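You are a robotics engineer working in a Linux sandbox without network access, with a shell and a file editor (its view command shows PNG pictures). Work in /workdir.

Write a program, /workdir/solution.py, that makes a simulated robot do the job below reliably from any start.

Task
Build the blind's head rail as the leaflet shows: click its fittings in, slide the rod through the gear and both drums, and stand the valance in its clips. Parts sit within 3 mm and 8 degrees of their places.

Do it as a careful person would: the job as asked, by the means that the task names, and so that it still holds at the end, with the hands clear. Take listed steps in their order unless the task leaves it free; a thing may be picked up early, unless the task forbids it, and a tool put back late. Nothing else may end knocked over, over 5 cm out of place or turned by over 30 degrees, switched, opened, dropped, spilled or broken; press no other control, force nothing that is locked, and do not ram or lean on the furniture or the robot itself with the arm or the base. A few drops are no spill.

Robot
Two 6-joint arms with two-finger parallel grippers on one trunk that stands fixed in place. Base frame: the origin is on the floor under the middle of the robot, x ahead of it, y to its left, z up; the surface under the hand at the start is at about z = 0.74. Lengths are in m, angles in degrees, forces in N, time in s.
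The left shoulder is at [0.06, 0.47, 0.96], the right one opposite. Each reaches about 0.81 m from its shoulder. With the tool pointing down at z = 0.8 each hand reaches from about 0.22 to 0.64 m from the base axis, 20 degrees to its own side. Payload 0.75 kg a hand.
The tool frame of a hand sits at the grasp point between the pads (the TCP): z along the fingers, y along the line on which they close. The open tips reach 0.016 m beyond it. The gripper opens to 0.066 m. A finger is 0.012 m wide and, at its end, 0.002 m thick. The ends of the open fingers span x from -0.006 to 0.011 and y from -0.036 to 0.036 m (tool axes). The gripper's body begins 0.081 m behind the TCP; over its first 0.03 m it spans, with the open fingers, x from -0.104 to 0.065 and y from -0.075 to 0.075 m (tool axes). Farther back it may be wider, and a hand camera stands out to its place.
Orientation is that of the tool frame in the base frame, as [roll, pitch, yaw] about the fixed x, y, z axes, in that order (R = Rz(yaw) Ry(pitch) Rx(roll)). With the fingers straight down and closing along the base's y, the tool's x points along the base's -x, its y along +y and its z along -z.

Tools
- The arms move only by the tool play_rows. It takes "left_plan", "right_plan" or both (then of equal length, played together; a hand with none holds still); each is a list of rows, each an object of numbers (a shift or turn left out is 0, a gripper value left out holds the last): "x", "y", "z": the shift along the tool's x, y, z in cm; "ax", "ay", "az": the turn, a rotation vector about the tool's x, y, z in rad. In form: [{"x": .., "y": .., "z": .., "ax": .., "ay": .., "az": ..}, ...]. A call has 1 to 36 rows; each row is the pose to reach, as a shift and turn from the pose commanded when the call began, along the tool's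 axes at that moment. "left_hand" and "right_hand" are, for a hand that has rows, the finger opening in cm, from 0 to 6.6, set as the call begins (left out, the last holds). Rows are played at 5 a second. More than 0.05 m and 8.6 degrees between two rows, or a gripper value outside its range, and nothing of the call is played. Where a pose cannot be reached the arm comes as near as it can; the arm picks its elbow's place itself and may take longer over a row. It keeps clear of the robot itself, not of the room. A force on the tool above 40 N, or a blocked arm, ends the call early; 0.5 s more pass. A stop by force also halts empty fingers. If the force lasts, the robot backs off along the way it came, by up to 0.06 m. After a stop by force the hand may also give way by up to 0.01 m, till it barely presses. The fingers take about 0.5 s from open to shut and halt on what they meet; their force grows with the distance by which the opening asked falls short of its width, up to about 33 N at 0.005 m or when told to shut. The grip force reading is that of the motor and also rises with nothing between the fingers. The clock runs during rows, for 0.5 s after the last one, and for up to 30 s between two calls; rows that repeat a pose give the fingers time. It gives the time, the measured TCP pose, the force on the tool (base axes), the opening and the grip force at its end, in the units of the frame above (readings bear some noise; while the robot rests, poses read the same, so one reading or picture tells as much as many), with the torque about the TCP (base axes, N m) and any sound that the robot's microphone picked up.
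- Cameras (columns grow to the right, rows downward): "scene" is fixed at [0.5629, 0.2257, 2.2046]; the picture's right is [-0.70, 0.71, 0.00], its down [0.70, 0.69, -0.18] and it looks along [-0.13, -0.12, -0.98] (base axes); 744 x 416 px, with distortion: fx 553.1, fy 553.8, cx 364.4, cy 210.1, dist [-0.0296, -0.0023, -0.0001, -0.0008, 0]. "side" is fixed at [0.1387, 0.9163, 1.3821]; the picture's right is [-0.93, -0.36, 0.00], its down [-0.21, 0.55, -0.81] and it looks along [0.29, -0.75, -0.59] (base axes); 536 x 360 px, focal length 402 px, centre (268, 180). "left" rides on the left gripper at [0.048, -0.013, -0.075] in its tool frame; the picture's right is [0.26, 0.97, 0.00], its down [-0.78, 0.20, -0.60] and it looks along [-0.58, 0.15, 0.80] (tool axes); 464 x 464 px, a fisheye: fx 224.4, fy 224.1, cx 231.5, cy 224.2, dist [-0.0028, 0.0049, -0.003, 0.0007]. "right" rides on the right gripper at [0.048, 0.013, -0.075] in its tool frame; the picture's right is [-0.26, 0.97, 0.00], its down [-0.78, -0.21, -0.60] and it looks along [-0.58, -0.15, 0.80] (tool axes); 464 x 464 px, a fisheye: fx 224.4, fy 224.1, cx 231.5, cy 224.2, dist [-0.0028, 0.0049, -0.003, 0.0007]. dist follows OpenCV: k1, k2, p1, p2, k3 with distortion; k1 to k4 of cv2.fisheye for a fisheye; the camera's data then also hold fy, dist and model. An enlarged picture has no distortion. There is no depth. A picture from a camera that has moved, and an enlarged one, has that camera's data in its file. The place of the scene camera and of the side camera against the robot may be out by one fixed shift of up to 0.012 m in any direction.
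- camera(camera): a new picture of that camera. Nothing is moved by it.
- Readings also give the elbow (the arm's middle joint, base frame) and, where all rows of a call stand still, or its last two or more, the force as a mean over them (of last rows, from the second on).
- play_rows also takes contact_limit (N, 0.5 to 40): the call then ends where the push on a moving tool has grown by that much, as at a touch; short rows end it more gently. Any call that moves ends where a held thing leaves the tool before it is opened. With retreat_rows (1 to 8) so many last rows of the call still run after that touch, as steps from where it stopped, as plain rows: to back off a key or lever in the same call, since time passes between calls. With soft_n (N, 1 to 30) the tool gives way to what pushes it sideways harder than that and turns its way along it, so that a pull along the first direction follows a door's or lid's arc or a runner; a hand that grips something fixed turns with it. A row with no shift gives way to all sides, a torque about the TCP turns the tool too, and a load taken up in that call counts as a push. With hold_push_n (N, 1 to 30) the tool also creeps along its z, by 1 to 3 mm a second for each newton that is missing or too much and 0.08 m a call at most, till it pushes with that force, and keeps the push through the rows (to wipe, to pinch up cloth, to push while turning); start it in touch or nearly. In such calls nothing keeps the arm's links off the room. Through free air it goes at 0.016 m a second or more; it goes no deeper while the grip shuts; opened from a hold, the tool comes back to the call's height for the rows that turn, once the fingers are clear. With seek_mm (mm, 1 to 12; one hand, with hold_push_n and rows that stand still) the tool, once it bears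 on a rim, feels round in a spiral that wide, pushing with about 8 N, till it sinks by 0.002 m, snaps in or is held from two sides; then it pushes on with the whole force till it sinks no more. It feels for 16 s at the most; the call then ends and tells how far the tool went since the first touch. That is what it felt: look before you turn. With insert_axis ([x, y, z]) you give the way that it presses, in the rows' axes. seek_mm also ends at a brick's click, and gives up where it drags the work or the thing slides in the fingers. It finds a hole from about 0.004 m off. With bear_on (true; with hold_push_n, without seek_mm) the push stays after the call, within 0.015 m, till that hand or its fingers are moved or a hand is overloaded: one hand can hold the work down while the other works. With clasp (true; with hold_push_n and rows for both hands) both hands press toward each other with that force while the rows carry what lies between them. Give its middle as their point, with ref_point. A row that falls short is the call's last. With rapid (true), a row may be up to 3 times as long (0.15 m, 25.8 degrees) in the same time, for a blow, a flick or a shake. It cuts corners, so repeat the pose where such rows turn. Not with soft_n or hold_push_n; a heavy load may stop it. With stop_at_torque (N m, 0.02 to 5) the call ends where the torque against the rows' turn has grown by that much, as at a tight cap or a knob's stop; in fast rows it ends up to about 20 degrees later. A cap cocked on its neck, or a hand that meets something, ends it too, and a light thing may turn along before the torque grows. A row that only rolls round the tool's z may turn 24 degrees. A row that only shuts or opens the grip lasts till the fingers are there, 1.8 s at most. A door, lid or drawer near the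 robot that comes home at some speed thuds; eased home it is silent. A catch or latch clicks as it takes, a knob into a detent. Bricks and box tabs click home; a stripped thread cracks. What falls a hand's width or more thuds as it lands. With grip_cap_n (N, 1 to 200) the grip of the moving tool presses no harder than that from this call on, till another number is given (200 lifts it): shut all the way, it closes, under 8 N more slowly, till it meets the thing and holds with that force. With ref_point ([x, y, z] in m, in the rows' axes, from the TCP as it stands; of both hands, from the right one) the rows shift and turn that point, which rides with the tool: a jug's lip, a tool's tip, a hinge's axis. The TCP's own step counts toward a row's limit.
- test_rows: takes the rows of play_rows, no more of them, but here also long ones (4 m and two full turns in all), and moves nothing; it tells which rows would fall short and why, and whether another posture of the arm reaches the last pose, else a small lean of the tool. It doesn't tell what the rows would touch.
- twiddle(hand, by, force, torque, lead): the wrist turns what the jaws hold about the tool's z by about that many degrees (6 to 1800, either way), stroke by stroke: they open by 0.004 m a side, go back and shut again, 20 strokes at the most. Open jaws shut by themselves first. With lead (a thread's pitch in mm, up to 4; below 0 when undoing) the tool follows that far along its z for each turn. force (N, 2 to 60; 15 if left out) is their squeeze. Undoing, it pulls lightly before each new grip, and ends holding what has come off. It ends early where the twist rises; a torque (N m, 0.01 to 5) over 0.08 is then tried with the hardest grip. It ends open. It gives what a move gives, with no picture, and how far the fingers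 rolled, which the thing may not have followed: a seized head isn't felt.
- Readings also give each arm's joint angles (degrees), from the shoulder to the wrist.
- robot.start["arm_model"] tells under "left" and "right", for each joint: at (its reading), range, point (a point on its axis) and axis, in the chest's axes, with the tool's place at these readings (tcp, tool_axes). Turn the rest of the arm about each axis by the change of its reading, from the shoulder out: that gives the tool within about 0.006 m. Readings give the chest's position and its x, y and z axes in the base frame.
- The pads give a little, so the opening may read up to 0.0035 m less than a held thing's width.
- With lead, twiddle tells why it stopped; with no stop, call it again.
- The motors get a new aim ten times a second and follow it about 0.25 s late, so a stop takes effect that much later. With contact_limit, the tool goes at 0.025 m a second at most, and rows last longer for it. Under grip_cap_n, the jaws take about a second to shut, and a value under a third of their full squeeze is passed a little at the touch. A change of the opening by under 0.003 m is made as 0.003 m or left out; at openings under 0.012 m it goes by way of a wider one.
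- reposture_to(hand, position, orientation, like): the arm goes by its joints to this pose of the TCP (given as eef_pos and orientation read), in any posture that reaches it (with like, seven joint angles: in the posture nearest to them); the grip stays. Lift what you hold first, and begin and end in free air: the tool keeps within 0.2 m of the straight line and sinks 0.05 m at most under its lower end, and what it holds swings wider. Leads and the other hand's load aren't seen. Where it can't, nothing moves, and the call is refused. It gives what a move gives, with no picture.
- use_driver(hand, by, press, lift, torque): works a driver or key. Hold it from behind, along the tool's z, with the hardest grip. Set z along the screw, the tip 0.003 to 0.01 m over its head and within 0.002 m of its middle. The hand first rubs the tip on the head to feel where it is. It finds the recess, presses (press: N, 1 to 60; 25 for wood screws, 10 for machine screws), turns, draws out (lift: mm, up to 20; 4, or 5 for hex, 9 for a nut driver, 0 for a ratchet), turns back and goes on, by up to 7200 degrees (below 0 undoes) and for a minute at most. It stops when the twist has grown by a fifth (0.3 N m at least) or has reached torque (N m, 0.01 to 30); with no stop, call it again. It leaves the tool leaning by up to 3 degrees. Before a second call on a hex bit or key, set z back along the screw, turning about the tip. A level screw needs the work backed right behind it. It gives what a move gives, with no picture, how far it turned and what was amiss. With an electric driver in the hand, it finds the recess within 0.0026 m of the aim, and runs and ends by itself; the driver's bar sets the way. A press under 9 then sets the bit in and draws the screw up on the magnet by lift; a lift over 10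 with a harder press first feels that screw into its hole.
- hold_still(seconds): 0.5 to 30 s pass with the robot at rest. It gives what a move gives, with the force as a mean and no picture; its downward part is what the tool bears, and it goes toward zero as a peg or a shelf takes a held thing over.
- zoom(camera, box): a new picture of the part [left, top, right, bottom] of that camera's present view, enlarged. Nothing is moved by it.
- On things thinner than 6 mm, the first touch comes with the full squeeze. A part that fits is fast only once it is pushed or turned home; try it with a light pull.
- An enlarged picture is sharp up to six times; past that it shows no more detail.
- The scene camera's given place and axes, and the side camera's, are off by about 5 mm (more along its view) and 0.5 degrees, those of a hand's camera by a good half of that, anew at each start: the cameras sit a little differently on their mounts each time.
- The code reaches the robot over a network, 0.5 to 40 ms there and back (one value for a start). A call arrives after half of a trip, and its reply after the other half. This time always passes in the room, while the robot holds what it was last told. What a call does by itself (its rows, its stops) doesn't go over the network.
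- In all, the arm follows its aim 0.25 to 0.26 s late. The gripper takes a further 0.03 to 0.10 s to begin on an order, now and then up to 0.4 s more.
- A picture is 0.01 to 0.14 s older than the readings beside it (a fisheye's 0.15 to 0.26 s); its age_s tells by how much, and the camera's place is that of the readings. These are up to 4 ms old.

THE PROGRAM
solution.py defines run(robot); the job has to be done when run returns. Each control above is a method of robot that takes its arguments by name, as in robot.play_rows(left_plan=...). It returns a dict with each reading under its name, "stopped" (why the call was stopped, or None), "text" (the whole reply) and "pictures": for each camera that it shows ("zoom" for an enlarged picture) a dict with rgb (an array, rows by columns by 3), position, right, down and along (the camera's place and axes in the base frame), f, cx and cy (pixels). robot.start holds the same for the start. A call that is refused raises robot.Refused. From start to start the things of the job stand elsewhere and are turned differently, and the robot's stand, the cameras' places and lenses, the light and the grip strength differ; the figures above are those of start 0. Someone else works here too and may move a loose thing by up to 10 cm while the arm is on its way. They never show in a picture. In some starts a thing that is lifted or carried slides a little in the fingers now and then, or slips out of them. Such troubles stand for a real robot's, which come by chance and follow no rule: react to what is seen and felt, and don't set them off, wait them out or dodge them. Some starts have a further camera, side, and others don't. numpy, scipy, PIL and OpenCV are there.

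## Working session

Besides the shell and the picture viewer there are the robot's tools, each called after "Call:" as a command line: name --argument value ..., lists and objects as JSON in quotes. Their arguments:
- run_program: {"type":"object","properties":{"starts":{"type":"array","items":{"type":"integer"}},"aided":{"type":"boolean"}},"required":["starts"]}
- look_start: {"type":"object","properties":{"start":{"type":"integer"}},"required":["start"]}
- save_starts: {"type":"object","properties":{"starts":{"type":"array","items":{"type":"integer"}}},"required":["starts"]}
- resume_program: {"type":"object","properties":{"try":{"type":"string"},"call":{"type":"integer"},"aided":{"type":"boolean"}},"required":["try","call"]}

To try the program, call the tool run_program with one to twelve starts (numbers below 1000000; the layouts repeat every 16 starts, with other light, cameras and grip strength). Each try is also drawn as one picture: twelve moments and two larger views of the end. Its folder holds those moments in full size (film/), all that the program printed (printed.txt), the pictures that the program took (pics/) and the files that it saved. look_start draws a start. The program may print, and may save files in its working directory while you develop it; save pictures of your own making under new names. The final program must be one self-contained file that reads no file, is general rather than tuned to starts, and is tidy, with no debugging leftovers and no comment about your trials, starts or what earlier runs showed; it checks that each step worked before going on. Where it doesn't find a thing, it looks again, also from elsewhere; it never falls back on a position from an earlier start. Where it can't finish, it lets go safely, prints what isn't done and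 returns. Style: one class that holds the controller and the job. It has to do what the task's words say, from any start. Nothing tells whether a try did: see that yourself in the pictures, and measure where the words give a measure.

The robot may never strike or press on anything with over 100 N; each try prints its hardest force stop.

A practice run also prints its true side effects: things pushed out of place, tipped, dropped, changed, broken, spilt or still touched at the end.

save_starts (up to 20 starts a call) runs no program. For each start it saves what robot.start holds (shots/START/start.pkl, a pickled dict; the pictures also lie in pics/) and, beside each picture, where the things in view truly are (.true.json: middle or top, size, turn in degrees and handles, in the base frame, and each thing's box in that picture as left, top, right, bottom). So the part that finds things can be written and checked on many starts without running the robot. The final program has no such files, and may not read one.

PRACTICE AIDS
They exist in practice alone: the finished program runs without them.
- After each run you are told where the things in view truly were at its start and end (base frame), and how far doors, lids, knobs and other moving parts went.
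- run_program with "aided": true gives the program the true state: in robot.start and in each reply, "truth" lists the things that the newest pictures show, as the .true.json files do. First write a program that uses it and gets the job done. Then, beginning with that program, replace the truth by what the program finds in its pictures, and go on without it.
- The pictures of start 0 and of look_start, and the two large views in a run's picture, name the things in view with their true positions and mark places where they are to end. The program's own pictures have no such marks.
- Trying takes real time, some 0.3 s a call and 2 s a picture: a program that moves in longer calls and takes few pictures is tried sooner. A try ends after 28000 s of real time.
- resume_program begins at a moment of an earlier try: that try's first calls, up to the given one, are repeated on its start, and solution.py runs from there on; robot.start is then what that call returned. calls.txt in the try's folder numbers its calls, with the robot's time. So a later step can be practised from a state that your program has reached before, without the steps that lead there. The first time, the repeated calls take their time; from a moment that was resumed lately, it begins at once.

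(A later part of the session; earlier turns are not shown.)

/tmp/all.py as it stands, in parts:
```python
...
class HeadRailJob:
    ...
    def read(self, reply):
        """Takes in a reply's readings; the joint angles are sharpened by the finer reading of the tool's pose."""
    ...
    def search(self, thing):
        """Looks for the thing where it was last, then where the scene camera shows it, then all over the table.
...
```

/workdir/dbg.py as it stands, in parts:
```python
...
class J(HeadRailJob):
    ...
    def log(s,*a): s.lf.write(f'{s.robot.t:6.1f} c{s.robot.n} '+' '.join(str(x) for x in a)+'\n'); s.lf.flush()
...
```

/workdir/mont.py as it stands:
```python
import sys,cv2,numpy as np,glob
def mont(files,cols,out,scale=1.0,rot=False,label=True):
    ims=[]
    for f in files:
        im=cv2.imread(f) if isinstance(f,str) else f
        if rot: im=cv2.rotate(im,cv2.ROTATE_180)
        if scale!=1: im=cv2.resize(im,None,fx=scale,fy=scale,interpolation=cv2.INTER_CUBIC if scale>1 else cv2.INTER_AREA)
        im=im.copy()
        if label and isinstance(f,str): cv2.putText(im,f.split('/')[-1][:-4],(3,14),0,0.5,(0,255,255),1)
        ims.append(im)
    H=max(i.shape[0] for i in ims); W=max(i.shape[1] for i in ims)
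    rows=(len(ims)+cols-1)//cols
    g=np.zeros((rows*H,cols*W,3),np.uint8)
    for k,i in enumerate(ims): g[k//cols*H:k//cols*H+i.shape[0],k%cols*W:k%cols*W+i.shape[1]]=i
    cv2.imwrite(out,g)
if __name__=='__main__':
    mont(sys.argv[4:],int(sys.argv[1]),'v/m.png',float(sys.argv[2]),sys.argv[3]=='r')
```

```bash
cd /workdir && cat src/e_find.py rawlib.py ovm.py ed.py mk.py; ls runs | tail -30
```

```text
# ---------------------------------------------------------------- finding things in a view from above

GRAIN = 0.8 * MM                            # the size of a pixel on the table
WORK_AREA = (0.15, 0.86, -0.46, 0.82)       # x from, x to, y from, y to


def overhead(views, area):
    """Joins pictures from one place, a list of (picture, camera pose), into one that looks straight down."""
    eye = views[0][1][:3, 3]
    xs, ys = np.arange(area[1], area[0], -GRAIN), np.arange(area[3], area[2], -GRAIN)
    grid = np.stack(np.broadcast_arrays(xs[:, None], ys[None], TABLE), -1)
    total, weights = np.zeros(grid.shape, np.float32), np.zeros(grid.shape[:2], np.float32)
    coarse = cv2.resize(grid, None, fx=0.25, fy=0.25, interpolation=cv2.INTER_AREA)
    for picture, camera in views:
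        points = apply(inverse(camera), coarse)
        pixels = project(picture, points)
        inside = in_picture(picture, points, pixels, 1).astype(np.uint8)
        weight = np.minimum(cv2.distanceTransform(inside, cv2.DIST_L1, 3), 6) ** 2 * (picture['f'] / 1000) ** 8
        pixels, weight = (cv2.resize(a.astype(np.float32), None, fx=4, fy=4) for a in (pixels, weight))
        window = np.s_[:min(len(xs), len(weight)), :min(len(ys), weight.shape[1])]
        total[window] += (sample(picture['rgb'], pixels) * weight[..., None])[window]
        weights[window] += weight[window]
    valid = weights > 0
    rgb = total / np.where(valid, weights, 1)[..., None]
    rgb[~valid] = np.median(rgb[::5, ::5][valid[::5, ::5]], axis=0)
    return dict(rgb=rgb, valid=valid, position=eye, right=-Y, down=-X, along=-Z, f=(eye[2] - TABLE) / GRAIN,
                cx=(ys[0] - eye[1]) / GRAIN + 0.5, cy=(xs[0] - eye[0]) / GRAIN + 0.5)


def spot_at(picture, camera, pixel, height):
    """The point on the table under the place, this high above it, that a pixel of a view from above shows."""
    ray = camera[:3, :3] @ (pixel[0] + 0.5 - picture['cx'], pixel[1] + 0.5 - picture['cy'], picture['f'])
    return camera[:3, 3] + ray * (TABLE + height - camera[2, 3]) / ray[2] - height * Z


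def silhouette(picture, body, frame, mask=None, value=1):
    """The pixels that a body covers; its pose is given in the camera's frame."""
    mask = np.zeros(picture['rgb'].shape[:2], np.uint8) if mask is None else mask
    for corners in np.split(project(picture, apply(frame, body.corners)), body.splits):
        cv2.fillConvexPoly(mask, cv2.convexHull(np.rint(np.clip(corners, -4000, 4000) * 8).astype(np.int32)), value, shift=3)
    return mask


def outline_matches(picture, camera, body, frames, reach, cell, others=()):
    """Slides each of these poses over the table, and gives the best place of each with how well its edges match."""
    if ('maps', cell) not in picture:
        maps = direction_maps(prepare(picture), np.s_[:, :], cell)
        maps = cv2.GaussianBlur(cv2.dilate(maps, np.ones((2, 2), np.uint8), anchor=(1, 1)), (0, 0), 0.8)
        picture['maps', cell] = np.ascontiguousarray((maps - 0.5 * cv2.blur(maps, (11, 11))).transpose(2, 0, 1))
    span, back, matches = int(reach / GRAIN / cell), inverse(camera), []
    maps = picture['maps', cell]
    for frame in frames:
        edges = edge_samples(picture, [(body, back @ frame), *others], 0, 3.0, 70)
        if len(edges.points) < 10:
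            continue
        pixels, normals, _ = edge_geometry(picture, back @ frame, edges)
        directions = np.rint(np.arctan2(normals[:, 1], normals[:, 0]) * 8 / math.pi).astype(int) % 8
        score = np.zeros((2 * span + 1, 2 * span + 1), np.float32)
        for (u, v), direction, weight in zip(((pixels + 0.5) / cell + 0.5).astype(int) - span, directions, edges.weight):
            patch = maps[direction, max(v, 0):max(v + 2 * span + 1, 0), max(u, 0):max(u + 2 * span + 1, 0)]
            score[max(-v, 0):max(-v, 0) + patch.shape[0], max(-u, 0):max(-u, 0) + patch.shape[1]] += np.float32(weight) * patch
        v, u = np.unravel_index(score.argmax(), score.shape)
        step = camera[:3, :2] @ (u - span, v - span) * cell * (camera[2, 3] - frame[2, 3] - 0.01) / picture['f']
        matches.append((score.max() / edges.weight.sum(), pose((*step[:2], 0)) @ frame))
    return sorted(matches, key=lambda match: -match[0])


def lying_spread(camera, frame, place, spin, lift=0.1, tilt=0.1):
    """The spread, in the camera's axes, of a pose that may be off along the table (mm, degrees)."""
    return np.kron(np.eye(2), camera[:3, :3].T) @ np.diag(np.array([place, place, lift, tilt, tilt, spin]) * np.repeat([MM, DEG], 3))


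def tints(picture):
    """Each pixel's colour against the table's around it."""
    if 'tints' not in picture:
        red, green, blue = np.log(prepare(picture)['smooth'][::2, ::2] + 4).transpose(2, 0, 1)
        colour = np.stack([(red + green + blue) / 3, red - green, blue - green], -1)
        valid = picture['valid'][::2, ::2]
        small, known = colour[::4, ::4], valid[::4, ::4]
        points = small[known][::7] / (0.25, 0.03, 0.04)
        table = np.broadcast_to(points[np.argmax([(np.abs(points - p).max(1) < 1).sum() for p in points[::20]]) * 20]
                                * (0.25, 0.03, 0.04), small.shape)
        for _ in range(2):
            weight = (known & (np.abs(small - table) < (0.35, 0.06, 0.08)).all(2)).astype(np.float32)[..., None]
            table = ((cv2.GaussianBlur(small * weight, (0, 0), 10) + 0.01 * table)
                     / (cv2.GaussianBlur(weight, (0, 0), 10)[..., None] + 0.01))
        picture['tints'] = (colour - cv2.resize(table.astype(np.float32), colour.shape[1::-1])) * valid[..., None]
    return picture['tints']


def table_area(picture):
    """The pixels, at half the picture's size, within the outline of the table; the floor beside it has another hue."""
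    colour = tints(picture)
    plain = (colour[..., 0] > -0.9) & (np.abs(colour[..., 2] - colour[..., 1]) < 0.08) & picture['valid'][::2, ::2]
    plain = cv2.morphologyEx(plain.astype(np.uint8), cv2.MORPH_OPEN, np.ones((15, 15), np.uint8), borderValue=0)
    if plain.any():
        cv2.fillConvexPoly(plain, cv2.convexHull(cv2.findNonZero(plain)), 1)
    return cv2.dilate(plain, np.ones((3, 3), np.uint8)) > 0


def likeness(picture, kind):
    """How much each pixel, at half the picture's size, has this kind's colour rather than the table's."""
    def distance(shade):
        return cv2.transform(((tints(picture) - shade[:3]) / shade[3:]) ** 2, np.ones((1, 3)))

    if kind.name not in picture:
        own = np.exp(-np.min([distance(shade) for shade in kind.tint], axis=0) / 4)
        picture[kind.name] = own * (1 - np.exp(-distance(np.float32([0, 0, 0, 0.25, 0.04, 0.05])) / 3))
    return picture[kind.name]


def colour_spots(picture, camera, kind, free, most):
    """Places and turns at which a patch of this kind's colour and size stands out from what is around it."""
    field = cv2.resize((likeness(picture, kind) - 0.3 * kind.long) * free, None, fx=0.5, fy=0.5, interpolation=cv2.INTER_AREA)
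    middle = np.array(field.shape[::-1]) * 2
    spot = spot_at(picture, camera, middle, 0)
    best, turns = np.zeros_like(field), np.zeros_like(field)
    for yaw in range(-126, -53, 4) if kind.long else range(0, 180, 30):
        shape = silhouette(picture, kind.body, inverse(camera) @ pose(spot) @ turn(Z, yaw) @ kind.rests[0])
        shape = cv2.resize(shape.astype(np.float32), field.shape[::-1], interpolation=cv2.INTER_AREA)
        ring = cv2.dilate(shape, np.ones((9, 9), np.uint8)) - cv2.dilate(shape, np.ones((3, 3), np.uint8))
        left, top, width, height = cv2.boundingRect(np.vstack([cv2.findNonZero(ring), [[middle // 4]]]).astype(np.int32))
        kernel = (shape / shape.sum() - ring / ring.sum())[top:top + height, left:left + width]
        score = cv2.filter2D(field, -1, kernel, anchor=tuple(int(v) for v in middle // 4 - (left, top)),
                             borderType=cv2.BORDER_CONSTANT)
        turns[score > best], best = yaw, np.maximum(best, score)
    spots = []
    while len(spots) < most and best.max() > 0.08:
        v, u = np.unravel_index(best.argmax(), best.shape)
        spots.append((spot_at(picture, camera, (4 * u + 2, 4 * v + 2), 0), float(turns[v, u])))
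        cv2.circle(best, (int(u), int(v)), 9, 0, -1)
    return spots


def near_board(known, point):
    """Whether a small thing at this point may be lying on the board or leaning on it."""
    return any(body is BOARD.body and (np.abs(apply(inverse(frame), point)[:2]) < body.high[:2] + 0.028).all()
               for body, frame in known)


def sighting(picture, camera, kind, spot, yaw, known, free):
    """The pose near a spot in which this kind of thing explains the picture best, or None."""
    back, best = inverse(camera), None
    others = [(body, back @ frame) for body, frame in known if body is not BOARD.body
              and np.linalg.norm(apply(frame, body.centre) - spot) < body.radius + 0.1]
    yaws = yaw + np.arange(-6, 6.1, 1) if kind.long else range(0, 180 if kind.rolls else 360, 10)
    leaning = not kind.long and near_board(known, spot)
    for rank, rest in enumerate(kind.rests):
        frames = [pose(spot + leaning * 0.003 * Z) @ turn(Z, angle) @ rest for angle in yaws]
        matches = outline_matches(picture, camera, kind.body, frames, 0.06 if kind.long else 0.02, 2, others)
        for match, frame in matches[:6 if leaning else 3]:
            if match < 0.15 or (best and match < 0.8 * best.match):
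                break
            spread = lying_spread(camera, frame, 2, 1 if kind.long else 6, *((3, 10) if leaning else ()))
            fit = fit_edges(picture, [(kind.body, back @ frame), *others], 1, spread, leaning or kind.long)
            if fit is not None:
                shape = silhouette(picture, kind.body, fit.frames[0])
                colour = float(likeness(picture, kind)[(shape[::2, ::2] > 0) & free].sum() / (shape[::2, ::2].sum() + 1))
                merit = math.sqrt(fit.amount[0]) * (fit.found[0] - 0.22) * min(colour / 0.35, 1) * (1 if rank < kind.usual else 0.85)
                if best is None or merit > best.merit:
                    best = Record(kind=kind, frame=camera @ fit.frames[0], found=fit.found[0], colour=colour, merit=merit,
                                  match=match, shape=shape, leaning=leaning)
    return best


def find_things(picture, camera, wanted, known):
    """Looks for the wanted kinds (one entry for each thing) apart from the known things, a list of (body, pose)."""
    wanted, taken = list(wanted), np.zeros(picture['rgb'].shape[:2], np.uint8)
    under, margin = taken.copy(), np.ones((5, 5), np.uint8)
    for body, frame in known:
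        silhouette(picture, body, inverse(camera) @ frame, under if body is BOARD.body else taken)
    colour = tints(picture)
    wooden = (cv2.dilate(under, margin)[::2, ::2] > 0) & (colour[..., 1] < 0.2 - 0.17 * colour[..., 0]) & (colour[..., 2] < 0)
    free = ((cv2.dilate(taken, margin) == 0) & picture['valid'])[::2, ::2] & ~wooden & table_area(picture)
    sightings = [sighting(picture, camera, kind, spot, yaw, known, free) for kind in {id(kind): kind for kind in wanted}.values()
                 for spot, yaw in colour_spots(picture, camera, kind, free, 2 if kind.long else 6)]
    found = []
    for seen in sorted(filter(None, sightings), key=lambda seen: -seen.merit):
        fresh = (seen.shape > taken).sum() > 0.6 * seen.shape.sum()
        if fresh and seen.merit > 1.2 and any(kind is seen.kind for kind in wanted):
            wanted.pop([kind is seen.kind for kind in wanted].index(True))
            taken |= seen.shape
            found.append(seen)
    return found
from dev import *
exec(open('/workdir/dbg.py').read())
class Dummy: t=0; n=0
class Q(J):
    save_pics=False
    def log(s,*a):
        if getattr(s,'verbose',0): print(*a)
def raw(run,n):
    j=Q.__new__(Q); j.robot=Dummy(); j.restore(f'runs/{run}/raw/{n:04d}.pkl'); p,node=j.shot
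    p=dict(p,rgb=cv2.imread(f'runs/{run}/raw/{n:04d}.png')[...,::-1].copy()); return j,p,node
def ck(run,name):
    j=Q.__new__(Q); j.robot=Dummy(); j.restore(f'runs/{run}/ck_{name}.pkl'); return j
np.set_printoptions(precision=2,suppress=True,linewidth=200)
import sys,cv2
from mont import mont
run=sys.argv[1]; size=int(sys.argv[2]); cols=int(sys.argv[3]); ims=[]
for n in sys.argv[4:]:
    crop=n.endswith('c'); n=n.rstrip('c')
    im=cv2.imread(f'runs/{run}/raw/{int(n[1:]):04d}.png' if n[0]=='r' else f'runs/{run}/ov/{int(n):03d}.jpg')
    if crop: h,w=im.shape[:2]; im=im[h//4:3*h//4,w//4:3*w//4]
    im=cv2.resize(im,(size,size*im.shape[0]//im.shape[1]),interpolation=cv2.INTER_AREA if im.shape[1]>size else cv2.INTER_CUBIC); cv2.putText(im,n,(3,14),0,0.5,(0,255,255),1); ims.append(im)
mont(ims,cols,'v/m.png')
def sub(f,a,b,n=1):
    p='/workdir/src/'+f; s=open(p).read(); assert s.count(a)>=1,(f,a); assert n!=1 or s.count(a)==1,(f,a,s.count(a)); open(p,'w').write(s.replace(a,b))
def between(f,a,b,new):
    p='/workdir/src/'+f; s=open(p).read(); i=s.index(a); j=s.index(b,i) if b else len(s); open(p,'w').write(s[:i]+new+s[j:])
import sys,glob
def source(extra=()): return ''.join(open(f).read() for f in sorted(glob.glob('/workdir/src/[a-y]_*.py')))+''.join('\n\n'+open(f).read() for f in extra)
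if __name__=='__main__': open('/workdir/solution.py','w').write(source(sys.argv[1:]))
027_start64
027_start65
027_start66
027_start67
027_start68
027_start69
027_start70
027_start71
028_start63
029_start70
030_start72
030_start73
030_start74
030_start75
030_start76
030_start77
030_start78
030_start79
030_start80
030_start81
030_start82
030_start83
031_start73
031_start75
031_start76
031_start77
031_start78
031_start80
031_start82
031_start83
```

```bash
cd /workdir && grep -H -E "END|TRUTH|INJECT|TROUBLE" runs/031_start*/log.txt | cut -c1-200 | head -90
```

```text
runs/031_start73/log.txt: 437.0 c192 END True [-0.1 -0.  -0.  -0.  -0.  -0. ] sd [1.  0.3 0.3]
runs/031_start73/log.txt: 437.0 c193 TRUTH end [-48. 120.  11.] belief [-47.4 121.2   6. ]
runs/031_start73/log.txt: 467.4 c212 INJECTED -9
runs/031_start73/log.txt: 473.3 c214 END True [ 3.6  0.  -0.2  0.1 -0.1  0. ] sd [1.5 0.2 0.5]
runs/031_start73/log.txt: 473.3 c215 TRUTH end [ -8. -35.  11.] belief [  3.6 -35.4   5.5]
runs/031_start73/log.txt: 473.3 c215 TROUBLE the valance is not in its place
runs/031_start73/log.txt: 534.8 c255 END True [-10.   -0.1  -0.    0.   -0.1   0. ] sd [1.1 0.2 0.5]
runs/031_start73/log.txt: 534.8 c256 TRUTH end [-10. -35.  11.] belief [-10.  -35.2   5.6]
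runs/031_start73/log.txt: 534.8 c256 TROUBLE the valance is not in its place
runs/031_start73/log.txt: 596.9 c296 END True [ 1.4  0.1 -0.   0.  -0.   0. ] sd [1.  0.2 0.5]
runs/031_start73/log.txt: 596.9 c297 TRUTH end [  1.4 -35.   11. ] belief [  1.4 -33.8   5.6]
runs/031_start75/log.txt: 452.4 c193 END True [-0.1 -0.  -0.  -0.  -0.  -0. ] sd [0.7 0.3 0.2]
runs/031_start75/log.txt: 452.4 c194 TRUTH end [-74. 118.  11.] belief [-73.6 119.1   5.5]
runs/031_start75/log.txt: 483.1 c214 INJECTED 4
runs/031_start75/log.txt: 488.4 c216 END True [ 5.2  1.6 -0.1  2.3 -0.1  0.1] sd [0.9 0.3 0.5]
runs/031_start75/log.txt: 488.4 c217 TRUTH end [  4.6 -35.9  11. ] belief [  5.2 -32.6   5.8]
runs/031_start75/log.txt: 488.4 c217 TROUBLE the valance is not in its place
runs/031_start75/log.txt: 547.6 c254 END True [ 1.6  0.3 -0.2  0.1 -0.1 -0. ] sd [0.9 0.2 0.5]
runs/031_start75/log.txt: 547.6 c255 TRUTH end [  0.6 -35.   11. ] belief [  1.6 -35.2   5.7]
runs/031_start76/log.txt: 174.1 c69 TROUBLE the valance clip is not where it was
runs/031_start76/log.txt: 204.3 c86 TROUBLE the fingers missed the valance clip
runs/031_start76/log.txt: 348.2 c155 TROUBLE the fingers missed the valance clip
runs/031_start76/log.txt: 538.4 c251 END True [-0.4 -0.   0.  -0.   0.   0. ] sd [1.  0.3 0.2]
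runs/031_start76/log.txt: 538.4 c252 TRUTH end [-58.6 138.   11. ] belief [-59.8 137.8   5.5]
runs/031_start76/log.txt: 578.9 c280 INJECTED 9
runs/031_start76/log.txt: 584.6 c282 END True [ 5.   0.1 -0.2  0.2 -0.1 -0. ] sd [1.4 0.2 0.5]
runs/031_start76/log.txt: 584.6 c283 TRUTH end [ 10.4 -35.2  11. ] belief [  5.  -35.4   5.5]
runs/031_start76/log.txt: 584.6 c283 TROUBLE the valance is not in its place
runs/031_start76/log.txt: 643.0 c323 END True [ 0.6 -0.  -0.   0.  -0.  -0.1] sd [1.4 0.2 0.5]
runs/031_start76/log.txt: 643.0 c324 TRUTH end [  5.4 -35.1  11. ] belief [  0.6 -34.9   5.5]
runs/031_start77/log.txt: 352.6 c153 END True [ 0.5 -0.  -0.  -0.  -0.  -0. ] sd [0.8 0.3 0.2]
runs/031_start77/log.txt: 352.6 c154 TRUTH end [ 47. 108.  11.] belief [ 48.  108.6   5.7]
runs/031_start77/log.txt: 385.2 c175 INJECTED 9
runs/031_start77/log.txt: 390.4 c177 END True [ 7.5 -0.  -0.1  0.1 -0.1  0. ] sd [0.9 0.3 0.5]
runs/031_start77/log.txt: 390.4 c178 TRUTH end [  7. -36.  11.] belief [  7.5 -35.8   5.7]
runs/031_start77/log.txt: 390.4 c178 TROUBLE the valance is not in its place
runs/031_start77/log.txt: 449.7 c219 END True [ 1.8 -0.1 -0.   0.  -0.   0. ] sd [1.8 0.3 0.5]
runs/031_start77/log.txt: 449.7 c220 TRUTH end [ -2.6 -35.   11. ] belief [  1.8 -35.3   5.5]
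runs/031_start78/log.txt: 255.6 c131 TROUBLE the valance clip does not go in
runs/031_start78/log.txt: 270.7 c138 TROUBLE the valance clip does not go in
runs/031_start78/log.txt: 277.5 c144 TROUBLE the valance clip does not go in
runs/031_start78/log.txt: 283.6 c150 TROUBLE the valance clip does not go in
runs/031_start78/log.txt: 289.6 c156 TROUBLE the valance clip does not go in
runs/031_start78/log.txt: 295.6 c162 TROUBLE the valance clip does not go in
runs/031_start78/log.txt: 301.6 c168 TROUBLE the valance clip does not go in
runs/031_start78/log.txt: 307.6 c174 TROUBLE the valance clip does not go in
runs/031_start78/log.txt: 313.5 c180 TROUBLE the valance clip does not go in
runs/031_start78/log.txt: 319.6 c186 TROUBLE the valance clip does not go in
runs/031_start78/log.txt: 325.5 c192 TROUBLE the valance clip does not go in
runs/031_start80/log.txt: 155.1 c58 TROUBLE the valance clip is not where it was
runs/031_start80/log.txt: 661.0 c314 END True [ 0.4 -0.1  0.   0.  -0.  -0. ] sd [0.7 0.3 0.2]
runs/031_start80/log.txt: 661.0 c315 TRUTH end [-42. 121.  11.] belief [-42.3 122.2   5.5]
runs/031_start80/log.txt: 697.6 c337 END True [-0.5 -0.1 -0.1  0.1 -0.   0. ] sd [1.  0.3 0.5]
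runs/031_start80/log.txt: 697.6 c338 TRUTH end [ -1. -36.  11.] belief [ -0.5 -35.4   5.7]
runs/031_start82/log.txt: 337.2 c165 END True [ 0.3 -0.   0.   0.  -0.  -0. ] sd [0.6 0.3 0.3]
runs/031_start82/log.txt: 337.2 c166 TRUTH end [ 14. 118.  11.] belief [ 14.1 118.2   5.3]
runs/031_start82/log.txt: 355.1 c177 TROUBLE the left arm was stopped: stopped in row 9 (left hand): the held thing left the tool; the commanded pose is now the measured one
runs/031_start82/log.txt: 379.1 c192 END True [ 0.7  0.1 -0.  -0.  -0.   0.1] sd [0.9 0.5 0.2]
runs/031_start82/log.txt: 379.1 c193 TRUTH end [ 12. 140.  -2.] belief [ 11.8 137.9  -0.7]
runs/031_start82/log.txt: 392.5 c201 TROUBLE the fingers missed the valance
runs/031_start82/log.txt: 418.8 c216 END True [-0.6 -4.  -0.  -0.   0.   0. ] sd [0.7 0.5 0.2]
runs/031_start82/log.txt: 418.8 c217 TRUTH end [ 11. 145.  -4.] belief [ 15.2 141.7  -0.8]
runs/031_start82/log.txt: 433.8 c226 TROUBLE the fingers missed the valance
runs/031_start82/log.txt: 460.6 c241 END True [-0.8 -2.6  0.   0.   0.1 -0.1] sd [0.8 0.5 0.2]
runs/031_start82/log.txt: 460.6 c242 TRUTH end [ 11. 145.  -4.] belief [ 13.7 141.4  -0.7]
runs/031_start82/log.txt: 464.9 c244 TROUBLE the valance is not where it was
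runs/031_start82/log.txt: 492.0 c260 END True [-0.9 -1.   0.   0.   0.1 -0.1] sd [0.8 0.5 0.2]
runs/031_start82/log.txt: 492.0 c261 TRUTH end [ 11. 145.  -4.] belief [ 12.2 141.2  -0.7]
runs/031_start82/log.txt: 505.8 c269 TROUBLE the fingers missed the valance
runs/031_start82/log.txt: 532.7 c284 END True [-0.9 -2.6  0.   0.   0.1 -0. ] sd [0.7 0.5 0.2]
runs/031_start82/log.txt: 532.7 c285 TRUTH end [ 11. 145.  -4.] belief [ 13.9 141.2  -0.7]
runs/031_start82/log.txt: 536.9 c287 TROUBLE the valance is not where it was
runs/031_start82/log.txt: 564.1 c303 END True [-0.7 -3.   0.   0.   0.1 -0. ] sd [0.7 0.5 0.2]
runs/031_start82/log.txt: 564.1 c304 TRUTH end [ 11. 145.  -4.] belief [ 14.2 141.3  -0.7]
runs/031_start82/log.txt: 577.0 c311 TROUBLE the fingers missed the valance
runs/031_start82/log.txt: 603.1 c326 END True [-0.6 -3.1  0.   0.   0.1 -0.1] sd [0.8 0.5 0.2]
runs/031_start82/log.txt: 603.1 c327 TRUTH end [ 11. 145.  -4.] belief [ 14.4 141.4  -0.7]
runs/031_start82/log.txt: 618.5 c337 TROUBLE the fingers missed the valance
runs/031_start82/log.txt: 644.7 c353 END True [-0.7 -1.9  0.   0.   0.1 -0.1] sd [0.8 0.5 0.2]
runs/031_start82/log.txt: 644.7 c354 TRUTH end [ 11. 145.  -4.] belief [ 13.1 141.2  -0.8]
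runs/031_start82/log.txt: 649.2 c356 TROUBLE the valance is not where it was
runs/031_start82/log.txt: 675.1 c372 END True [-0.6 -2.9  0.   0.   0.1 -0.1] sd [0.9 0.5 0.2]
runs/031_start82/log.txt: 675.1 c373 TRUTH end [ 11. 145.  -4.] belief [ 14.2 141.3  -0.8]
runs/031_start82/log.txt: 686.2 c379 TROUBLE the fingers missed the valance
runs/031_start82/log.txt: 712.5 c394 END True [-0.5 -2.6  0.   0.   0.1 -0.1] sd [0.8 0.5 0.2]
runs/031_start82/log.txt: 712.5 c395 TRUTH end [ 11. 145.  -4.] belief [ 14.  141.3  -0.7]
runs/031_start82/log.txt: 726.9 c404 TROUBLE the fingers missed the valance
runs/031_start82/log.txt: 754.6 c419 END True [-0.6 -3.4  0.   0.   0.1 -0.1] sd [0.9 0.5 0.2]
runs/031_start82/log.txt: 754.6 c420 TRUTH end [ 11. 145.  -4.] belief [ 14.7 141.2  -0.7]
runs/031_start83/log.txt: 286.3 c118 TROUBLE the fingers missed the valance clip
```

```bash
cd /workdir && cat > i2.py <<'E'
import cv2,numpy as np
from mont import mont
L=[('73',214),('73',296),('75',216),('75',254),('76',282),('76',323),('77',177),('77',219),('80',337)]
ims=[]
for r,n in L:
    im=cv2.imread(f'runs/031_start{r}/raw/{n:04d}.png'); im=cv2.resize(im,(464,464)); cv2.putText(im,f'{r} {n}',(3,14),0,0.5,(0,255,255),1); ims.append(im)
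mont(ims,3,'v/m.png')
E
python3 i2.py; grep -H -E "END|TRUTH|INJECT|TROUBLE" runs/031_start83/log.txt | cut -c1-200
```

```text
runs/031_start83/log.txt: 286.3 c118 TROUBLE the fingers missed the valance clip
runs/031_start83/log.txt: 434.8 c191 END True [ 0.2 -0.   0.  -0.   0.   0. ] sd [1.  0.3 0.2]
runs/031_start83/log.txt: 434.8 c192 TRUTH end [ 1. 99. 11.] belief [ 0.9 99.7  5.8]
runs/031_start83/log.txt: 465.5 c211 INJECTED -9
runs/031_start83/log.txt: 471.4 c213 END True [ 0.5  0.  -0.2  0.2 -0.1  0. ] sd [1.6 0.3 0.5]
runs/031_start83/log.txt: 471.4 c214 TRUTH end [ -9. -35.  11.] belief [  0.5 -35.9   5.6]
```

View /workdir/v/m.png

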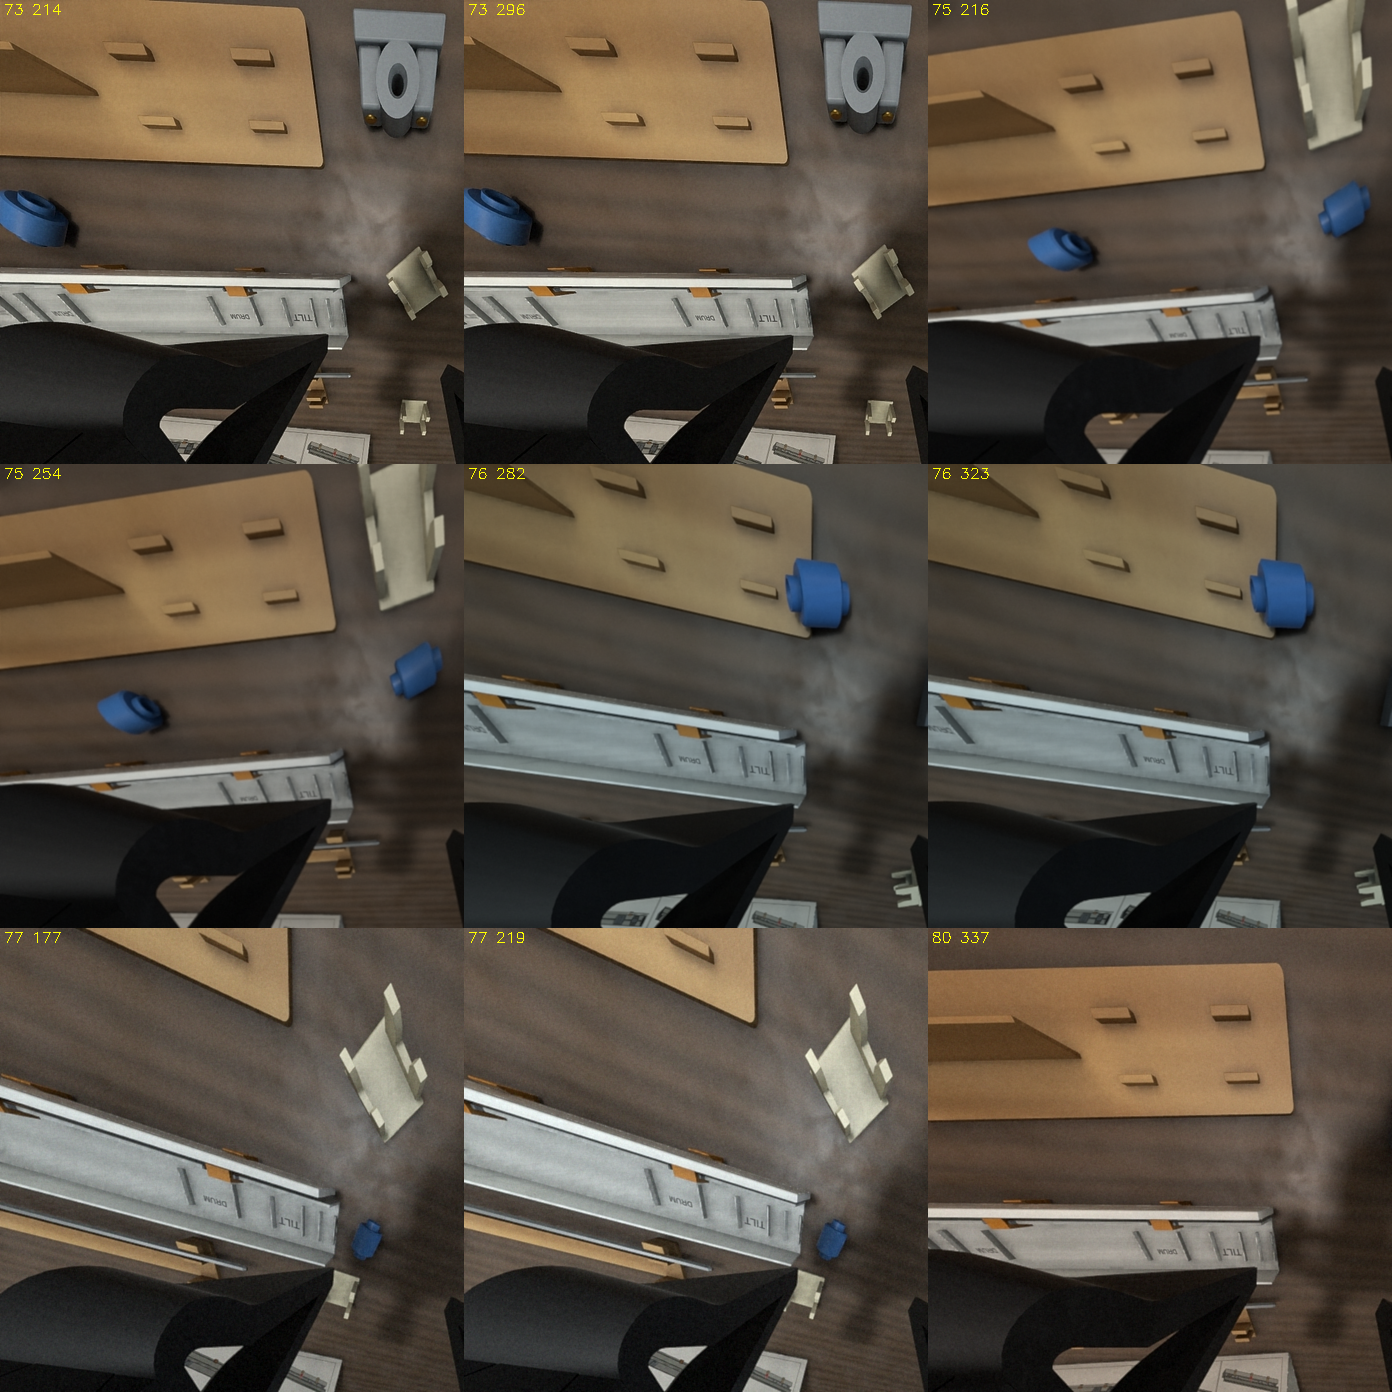

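```bash
cd /workdir && cat > i3.py <<'E'
import glob,re,numpy as np,collections
rows=collections.defaultdict(list)
for f in sorted(glob.glob('runs/0[23]*/log.txt')):
    if int(f[5:8])<24: continue
    L=open(f).read().splitlines()
    for i,l in enumerate(L):
        m=re.search(r'INSERT (\w+) on (\w+) release\d+ z \[(.*)\]',l)
        if m:
            z=np.array(m[3].split(),float)/10; lean=np.degrees(np.arccos(-z[2]/np.linalg.norm(z)))
            ok=None;n=0;nb=0
            for k in L[i+1:]:
                if 'seated' in k: ok=True;break
                if 'TROUBLE' in k: ok=k.split('TROUBLE')[1];break
                n+=' sink ' in k; nb+=' bear ' in k
            rows[m[1],m[2]].append((lean,ok,n,nb,f[5:16],z))
for key,R in rows.items():
    print(key,len(R))
    for lo,hi in((0,20),(20,35),(35,45),(45,55),(55,62),(62,90)):
        r=[x for x in R if lo<=x[0]<hi]
        if r: print('   ',lo,hi,len(r),'ok',sum(x[1] is True for x in r),'sinks',round(np.mean([x[2] for x in r]),1),'bears',round(np.mean([x[3] for x in r]),1),collections.Counter(str(x[1])[:40] for x in r if x[1] is not True).most_common(3))
E
python3 i3.py; sed -n '/c1[01][0-9] /p;/c13[0-9] /p' runs/031_start78/log.txt | cut -c1-170 | head -70
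```

```text
('gear', 'rail') 35
    0 20 35 ok 35 sinks 2.0 bears 1.2 []
('lock', 'rail') 35
    0 20 32 ok 32 sinks 2.1 bears 1.5 []
    20 35 3 ok 3 sinks 2.0 bears 1.0 []
('crad', 'rail') 70
    0 20 60 ok 60 sinks 2.2 bears 1.5 []
    20 35 9 ok 9 sinks 2.0 bears 1.6 []
    35 45 1 ok 1 sinks 2.0 bears 1.0 []
('drum', 'rail') 69
    0 20 66 ok 66 sinks 1.0 bears 0.0 []
    20 35 3 ok 3 sinks 1.0 bears 0.0 []
('cove', 'rail') 67
    0 20 55 ok 55 sinks 1.0 bears 1.2 []
    20 35 12 ok 12 sinks 1.0 bears 1.2 []
('plat', 'rail') 84
    0 20 73 ok 44 sinks 3.3 bears 3.0 [(' it does not click this way up', 17), (' the end plate does not go in', 11), ('None', 1)]
    20 35 10 ok 4 sinks 3.1 bears 4.0 [(' it does not click this way up', 5), (' the end plate does not go in', 1)]
    45 55 1 ok 1 sinks 2.0 bears 1.0 []
('clip', 'rail') 88
    0 20 23 ok 23 sinks 2.0 bears 1.1 []
    20 35 1 ok 1 sinks 2.0 bears 3.0 []
    35 45 49 ok 49 sinks 2.0 bears 1.2 []
    45 55 12 ok 12 sinks 2.0 bears 1.0 []
    55 62 1 ok 1 sinks 2.0 bears 1.0 []
    62 90 2 ok 1 sinks 4.5 bears 9.5 [(' the valance clip does not go in', 1)]
('vala', 'rail') 34
    0 20 26 ok 26 sinks 2.0 bears 0.0 []
    20 35 8 ok 8 sinks 2.0 bears 0.0 []
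('clip', 'boar') 23
    35 45 2 ok 2 sinks 2.0 bears 0.0 []
    45 55 16 ok 16 sinks 2.0 bears 0.0 []
    55 62 4 ok 4 sinks 2.0 bears 0.0 []
    62 90 1 ok 1 sinks 2.0 bears 0.0 []
 217.0 c103   sink 4 [-1.2 -0.2 17.6] -> [-1.4  1.6  2.2  0.7 -0.7 -0.1] 1.0
 217.0 c103   offset [-2.9 -1.2  1.2] [ 0.7  0.7 -0.1]
 219.0 c104   bear 22 [ 0.   0.2 -0.3 -0.  -0.4  0.2]
 221.8 c106   bear 30 [-0.1  0.3 -0.3 -0.1 -0.8  0.3]
 224.6 c108   bear 36 [-0.3  0.4 -1.4 -0.2 -0.5  0.5]
 227.3 c111   look19 clip64[0.1 1.4 0.5] rail49[-1.5  0.6 -0.2] crad50
 230.8 c113   sink 2 [-1.6  0.4 16.2] -> [-0.5  1.3  1.2  0.7 -0.2 -0. ] 1.0
 230.8 c113   offset [-1.4  0.7  0.2] [ 0.2  0.7 -0. ]
 232.7 c114   bear 22 [ 0.   0.3 -0.3 -0.1 -0.4  0.2]
 235.6 c116   bear 30 [ 0.2  0.4 -0.4 -0.  -0.7  0.3]
 238.4 c118   bear 36 [-0.3  0.5 -0.8 -0.4 -1.1  0.5]
 254.7 c130   bear 36 [-0.1  0.7 -2.4 -0.  -0.4  0.4]
 255.6 c131 TROUBLE the valance clip does not go in
 259.8 c133 PUT clip [376.9 101.7 747.9]
 268.7 c136   look21 clip76[-2.3 -1.  -7.6] rail68[-2.3  0.8  0.1] boar48 rod62
 269.9 c137 OUT OF REACH
 270.7 c138 TROUBLE the valance clip does not go in
```

```bash
cd /workdir && grep -n "" runs/031_start78/log.txt | sed -n '/PICK/,$p' | awk 'NR>=1' | cut -c1-170 | head -64; awk '/^--- 13[4-9] /,/^--- 141 /' runs/031_start78/calls.log | cut -c1-420 | grep -v -E "^(right_|chest|left_wrist|left_elbow)" | head -70
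```

```text
16: 106.7 c39 PICK clip left w9 o25 tw0 legs1 cost2.8 [358.6  90.7 747.9] z [ 3.6  1.4 -9.2]
17: 131.4 c44   look11 clip73[-0.3  0.5  0.2] rail71[-0.1  0.2  0.3] boar53 rod64
18: 138.9 c49   sink 4 [ 0.4  0.6 17.1] -> [ 0.4  0.4  0.4  0.4 -0.3  0.2] 0.48
19: 140.2 c50   fingers 0.0 -> 8.5
20: 143.1 c52   look12 clip82[0.6 0.1 0.8]
21: 143.1 c52   in hand [-0.   0.1  0.4  0.   1.   0. ]
22: 143.1 c52 INSERT clip on rail release24 z [-0.   9.3 -3.7]
23: 153.1 c55   look13 rail67[ 0.5 -0.3 -0.2] clip68[ 0.   0.  -0.1] crad43 boar80 crad45
24: 155.3 c57   look14 clip76[-0.1  0.1  0. ] rail56[ 0.2  1.  -0.2] boar65 crad50 crad42
25: 161.0 c61   sink 4 [ 0.7 -0.2 12. ] -> [ 1.3 -0.6  2.2 -0.7 -0.3 -0.1] 0.61
26: 161.0 c61   offset [ 0.7 -0.7 34.2] [ 0.3 -0.7 -0.1]
27: 162.7 c63   look15 clip71[-0.  0. -0.] rail54[-0.   0.3  0.3] crad56
28: 169.0 c67   sink 4 [-0.7 -0.  18.5] -> [-0.1  0.3  3.5  0.8 -0.4  0.1] 0.81
29: 169.0 c67   offset [-0.5  0.   2.4] [0.4 0.8 0.1]
30: 170.9 c68   bear 22 [ 0.   0.2 -0.2 -0.  -0.4  0.2]
31: 173.7 c70   bear 30 [ 0.3  0.2 -0.8 -0.2 -0.6  0.2]
32: 176.6 c72   bear 36 [-0.6  0.7 -2.1 -0.  -0.6  0.4]
33: 179.2 c75   look16 clip65[-0.   1.2  0.2] rail46[-0.2  1.2  0.5] crad53
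34: 185.0 c79   sink 4 [-0.2 -0.4 15.7] -> [-0.9  0.3  1.1  0.7 -0.6 -0. ] 0.86
35: 185.0 c79   offset [-0.4 -0.8  0. ] [ 0.6  0.7 -0. ]
36: 186.9 c80   bear 22 [ 0.1  0.2 -0.2 -0.1 -0.2  0.2]
37: 189.7 c82   bear 30 [ 0.   0.4 -0.3 -0.1 -0.4  0.2]
38: 192.6 c84   bear 36 [ 0.2  0.4 -0.4 -0.  -0.6  0.2]
39: 195.2 c87   look17 clip68[-0.  -0.4 -0. ] rail53[-0.4  0.5 -0. ] crad52
40: 201.0 c91   sink 4 [-0.6  0.5 16.7] -> [ 0.2  0.6  1.3 -0.  -0.2  0. ] 1.0
41: 201.0 c91   offset [0.6 0.3 0.3] [ 0.2 -0.   0. ]
42: 202.9 c92   bear 22 [ 0.1 -0.  -0.7 -0.2 -0.4  0.2]
43: 205.7 c94   bear 30 [ 0.   0.3 -0.4 -0.1 -0.5  0.3]
44: 208.6 c96   bear 36 [ 0.   0.3 -1.  -0.2 -0.8  0.5]
45: 211.2 c99   look18 clip67[-0.1  0.2  0.4] rail53[0.3 0.4 0.1] crad53
46: 217.0 c103   sink 4 [-1.2 -0.2 17.6] -> [-1.4  1.6  2.2  0.7 -0.7 -0.1] 1.0
47: 217.0 c103   offset [-2.9 -1.2  1.2] [ 0.7  0.7 -0.1]
48: 219.0 c104   bear 22 [ 0.   0.2 -0.3 -0.  -0.4  0.2]
49: 221.8 c106   bear 30 [-0.1  0.3 -0.3 -0.1 -0.8  0.3]
50: 224.6 c108   bear 36 [-0.3  0.4 -1.4 -0.2 -0.5  0.5]
51: 227.3 c111   look19 clip64[0.1 1.4 0.5] rail49[-1.5  0.6 -0.2] crad50
52: 230.8 c113   sink 2 [-1.6  0.4 16.2] -> [-0.5  1.3  1.2  0.7 -0.2 -0. ] 1.0
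53: 230.8 c113   offset [-1.4  0.7  0.2] [ 0.2  0.7 -0. ]
54: 232.7 c114   bear 22 [ 0.   0.3 -0.3 -0.1 -0.4  0.2]
55: 235.6 c116   bear 30 [ 0.2  0.4 -0.4 -0.  -0.7  0.3]
56: 238.4 c118   bear 36 [-0.3  0.5 -0.8 -0.4 -1.1  0.5]
57: 241.0 c121   look20 clip66[-0.   5.3  1.3] rail52[-0.7  0.9 -0.2] boar44 crad47 crad49
58: 247.1 c125   sink 4 [-0.7  2.  18.7] -> [-0.9  1.6  3.   0.3  0.1  0.1] 1.0
59: 247.1 c125   offset [-1.6 -2.1  2. ] [-0.1  0.3  0.1]
60: 249.0 c126   bear 22 [ 0.3  0.2 -0.3 -0.3 -0.6  0.2]
61: 251.8 c128   bear 30 [ 0.2  0.2 -0.5 -0.1 -0.5  0.1]
62: 254.7 c130   bear 36 [-0.1  0.7 -2.4 -0.  -0.4  0.4]
63: 255.6 c131 TROUBLE the valance clip does not go in
64: 259.8 c133 PUT clip [376.9 101.7 747.9]
65: 268.7 c136   look21 clip76[-2.3 -1.  -7.6] rail68[-2.3  0.8  0.1] boar48 rod62
66: 269.9 c137 OUT OF REACH
67: 270.7 c138 TROUBLE the valance clip does not go in
68: 273.8 c140 PUT clip [376.9 101.7 747.9]
69: 275.7 c142   look22 clip76[-0.1 -0.   0. ] rail67[ 1.8 -0.4  2.3] rest43 rod63
70: 276.8 c143 OUT OF REACH
71: 277.5 c144 TROUBLE the valance clip does not go in
72: 280.1 c146 PUT clip [376.9 101.7 747.9]
73: 281.8 c148   look23 clip77[-0.  0. -0.] rail71[-1.2  1.  -1.5] rest47 rod69
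74: 282.8 c149 OUT OF REACH
75: 283.6 c150 TROUBLE the valance clip does not go in
76: 286.2 c152 PUT clip [376.9 101.7 747.9]
77: 287.9 c154   look24 clip77[-0.  0. -0.] rail69[-0.3 -0.3 -0.4] rest43 rod68
78: 288.9 c155 OUT OF REACH
79: 289.6 c156 TROUBLE the valance clip does not go in
--- 134 play_rows
time: 265.4
left_eef_pos: [0.3651, 0.1326, 0.8295]
left_orientation: [149.5, -26.3, 97.2]
left_contact_force: [4.3, -7.1, -3.2]
left_grip_width: 0.0085
left_finger_force: 33.4
left_joint angles: [63.3, 38.3, 0.0, 87.3, -39.3, 72.9, -8.6]
left joints allow a turn about the tool's z of: [160.0, -180.0]
--- 135 play_rows
time: 268.7
left_eef_pos: [0.3367, 0.0816, 0.8286]
left_orientation: [-176.4, -34.6, 15.4]
left_contact_force: [0.2, -1.7, -1.9]
left_grip_width: 0.0085
left_finger_force: 33.1
left_joint angles: [68.4, 35.3, 0.0, 91.2, -40.8, 60.9, -72.4]
left joints allow a turn about the tool's z of: [100.0, -240.0]
--- 136 zoom
1.52 times; it has an f, cx and cy of its own
--- 137 play_rows
time: 269.9
left_eef_pos: [0.3357, 0.083, 0.8108]
left_orientation: [-176.1, -37.2, 15.3]
left_contact_force: [0.6, -2.0, 1.6]
left_grip_width: 0.0085
left_finger_force: 33.4
left_joint angles: [69.3, 37.7, 0.0, 91.9, -44.5, 60.1, -67.8]
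left hand out of reach, approached as far as the arm can: row 2 (row 2: the arm would meet the robot's body; short by 0.006 m and 1.0 degrees)
left joints allow a turn about the tool's z of: [100.0, -240.0]
--- 138 reposture_to
time: 270.7
left_eef_pos: [0.3355, 0.0839, 0.8107]
left_orientation: [-175.8, -37.3, 15.2]
left_contact_force: [-1.3, 3.2, -0.9]
left_grip_width: 0.0085
left_finger_force: 32.4
left_joint angles: [69.3, 37.8, 0.0, 91.9, -44.5, 60.3, -67.8]
--- 139 play_rows
time: 272.5
left_eef_pos: [0.3349, 0.0855, 0.8334]
left_orientation: [-175.1, -37.3, 14.8]
left_contact_force: [-0.9, 1.3, -1.7]
left_grip_width: 0.0085
left_finger_force: 33.1
left_joint angles: [69.4, 35.0, 0.0, 91.8, -43.3, 62.9, -70.4]
left joints allow a turn about the tool's z of: [100.0, -240.0]
--- 140 play_rows
time: 273.8
left_eef_pos: [0.3347, 0.085, 0.8334]
left_orientation: [-175.3, -37.2, 14.8]
left_contact_force: [-0.3, 1.8, -1.4]
left_mean force: [-0.81, 1.0, -1.35]
left_grip_width: 0.0085
left_finger_force: 33.0
left_joint angles: [69.4, 35.0, 0.0, 91.8, -43.2, 62.7, -70.4]
right joints allow a turn about the tool's z of: [170.0, -170.0]
--- 141 play_rows
```

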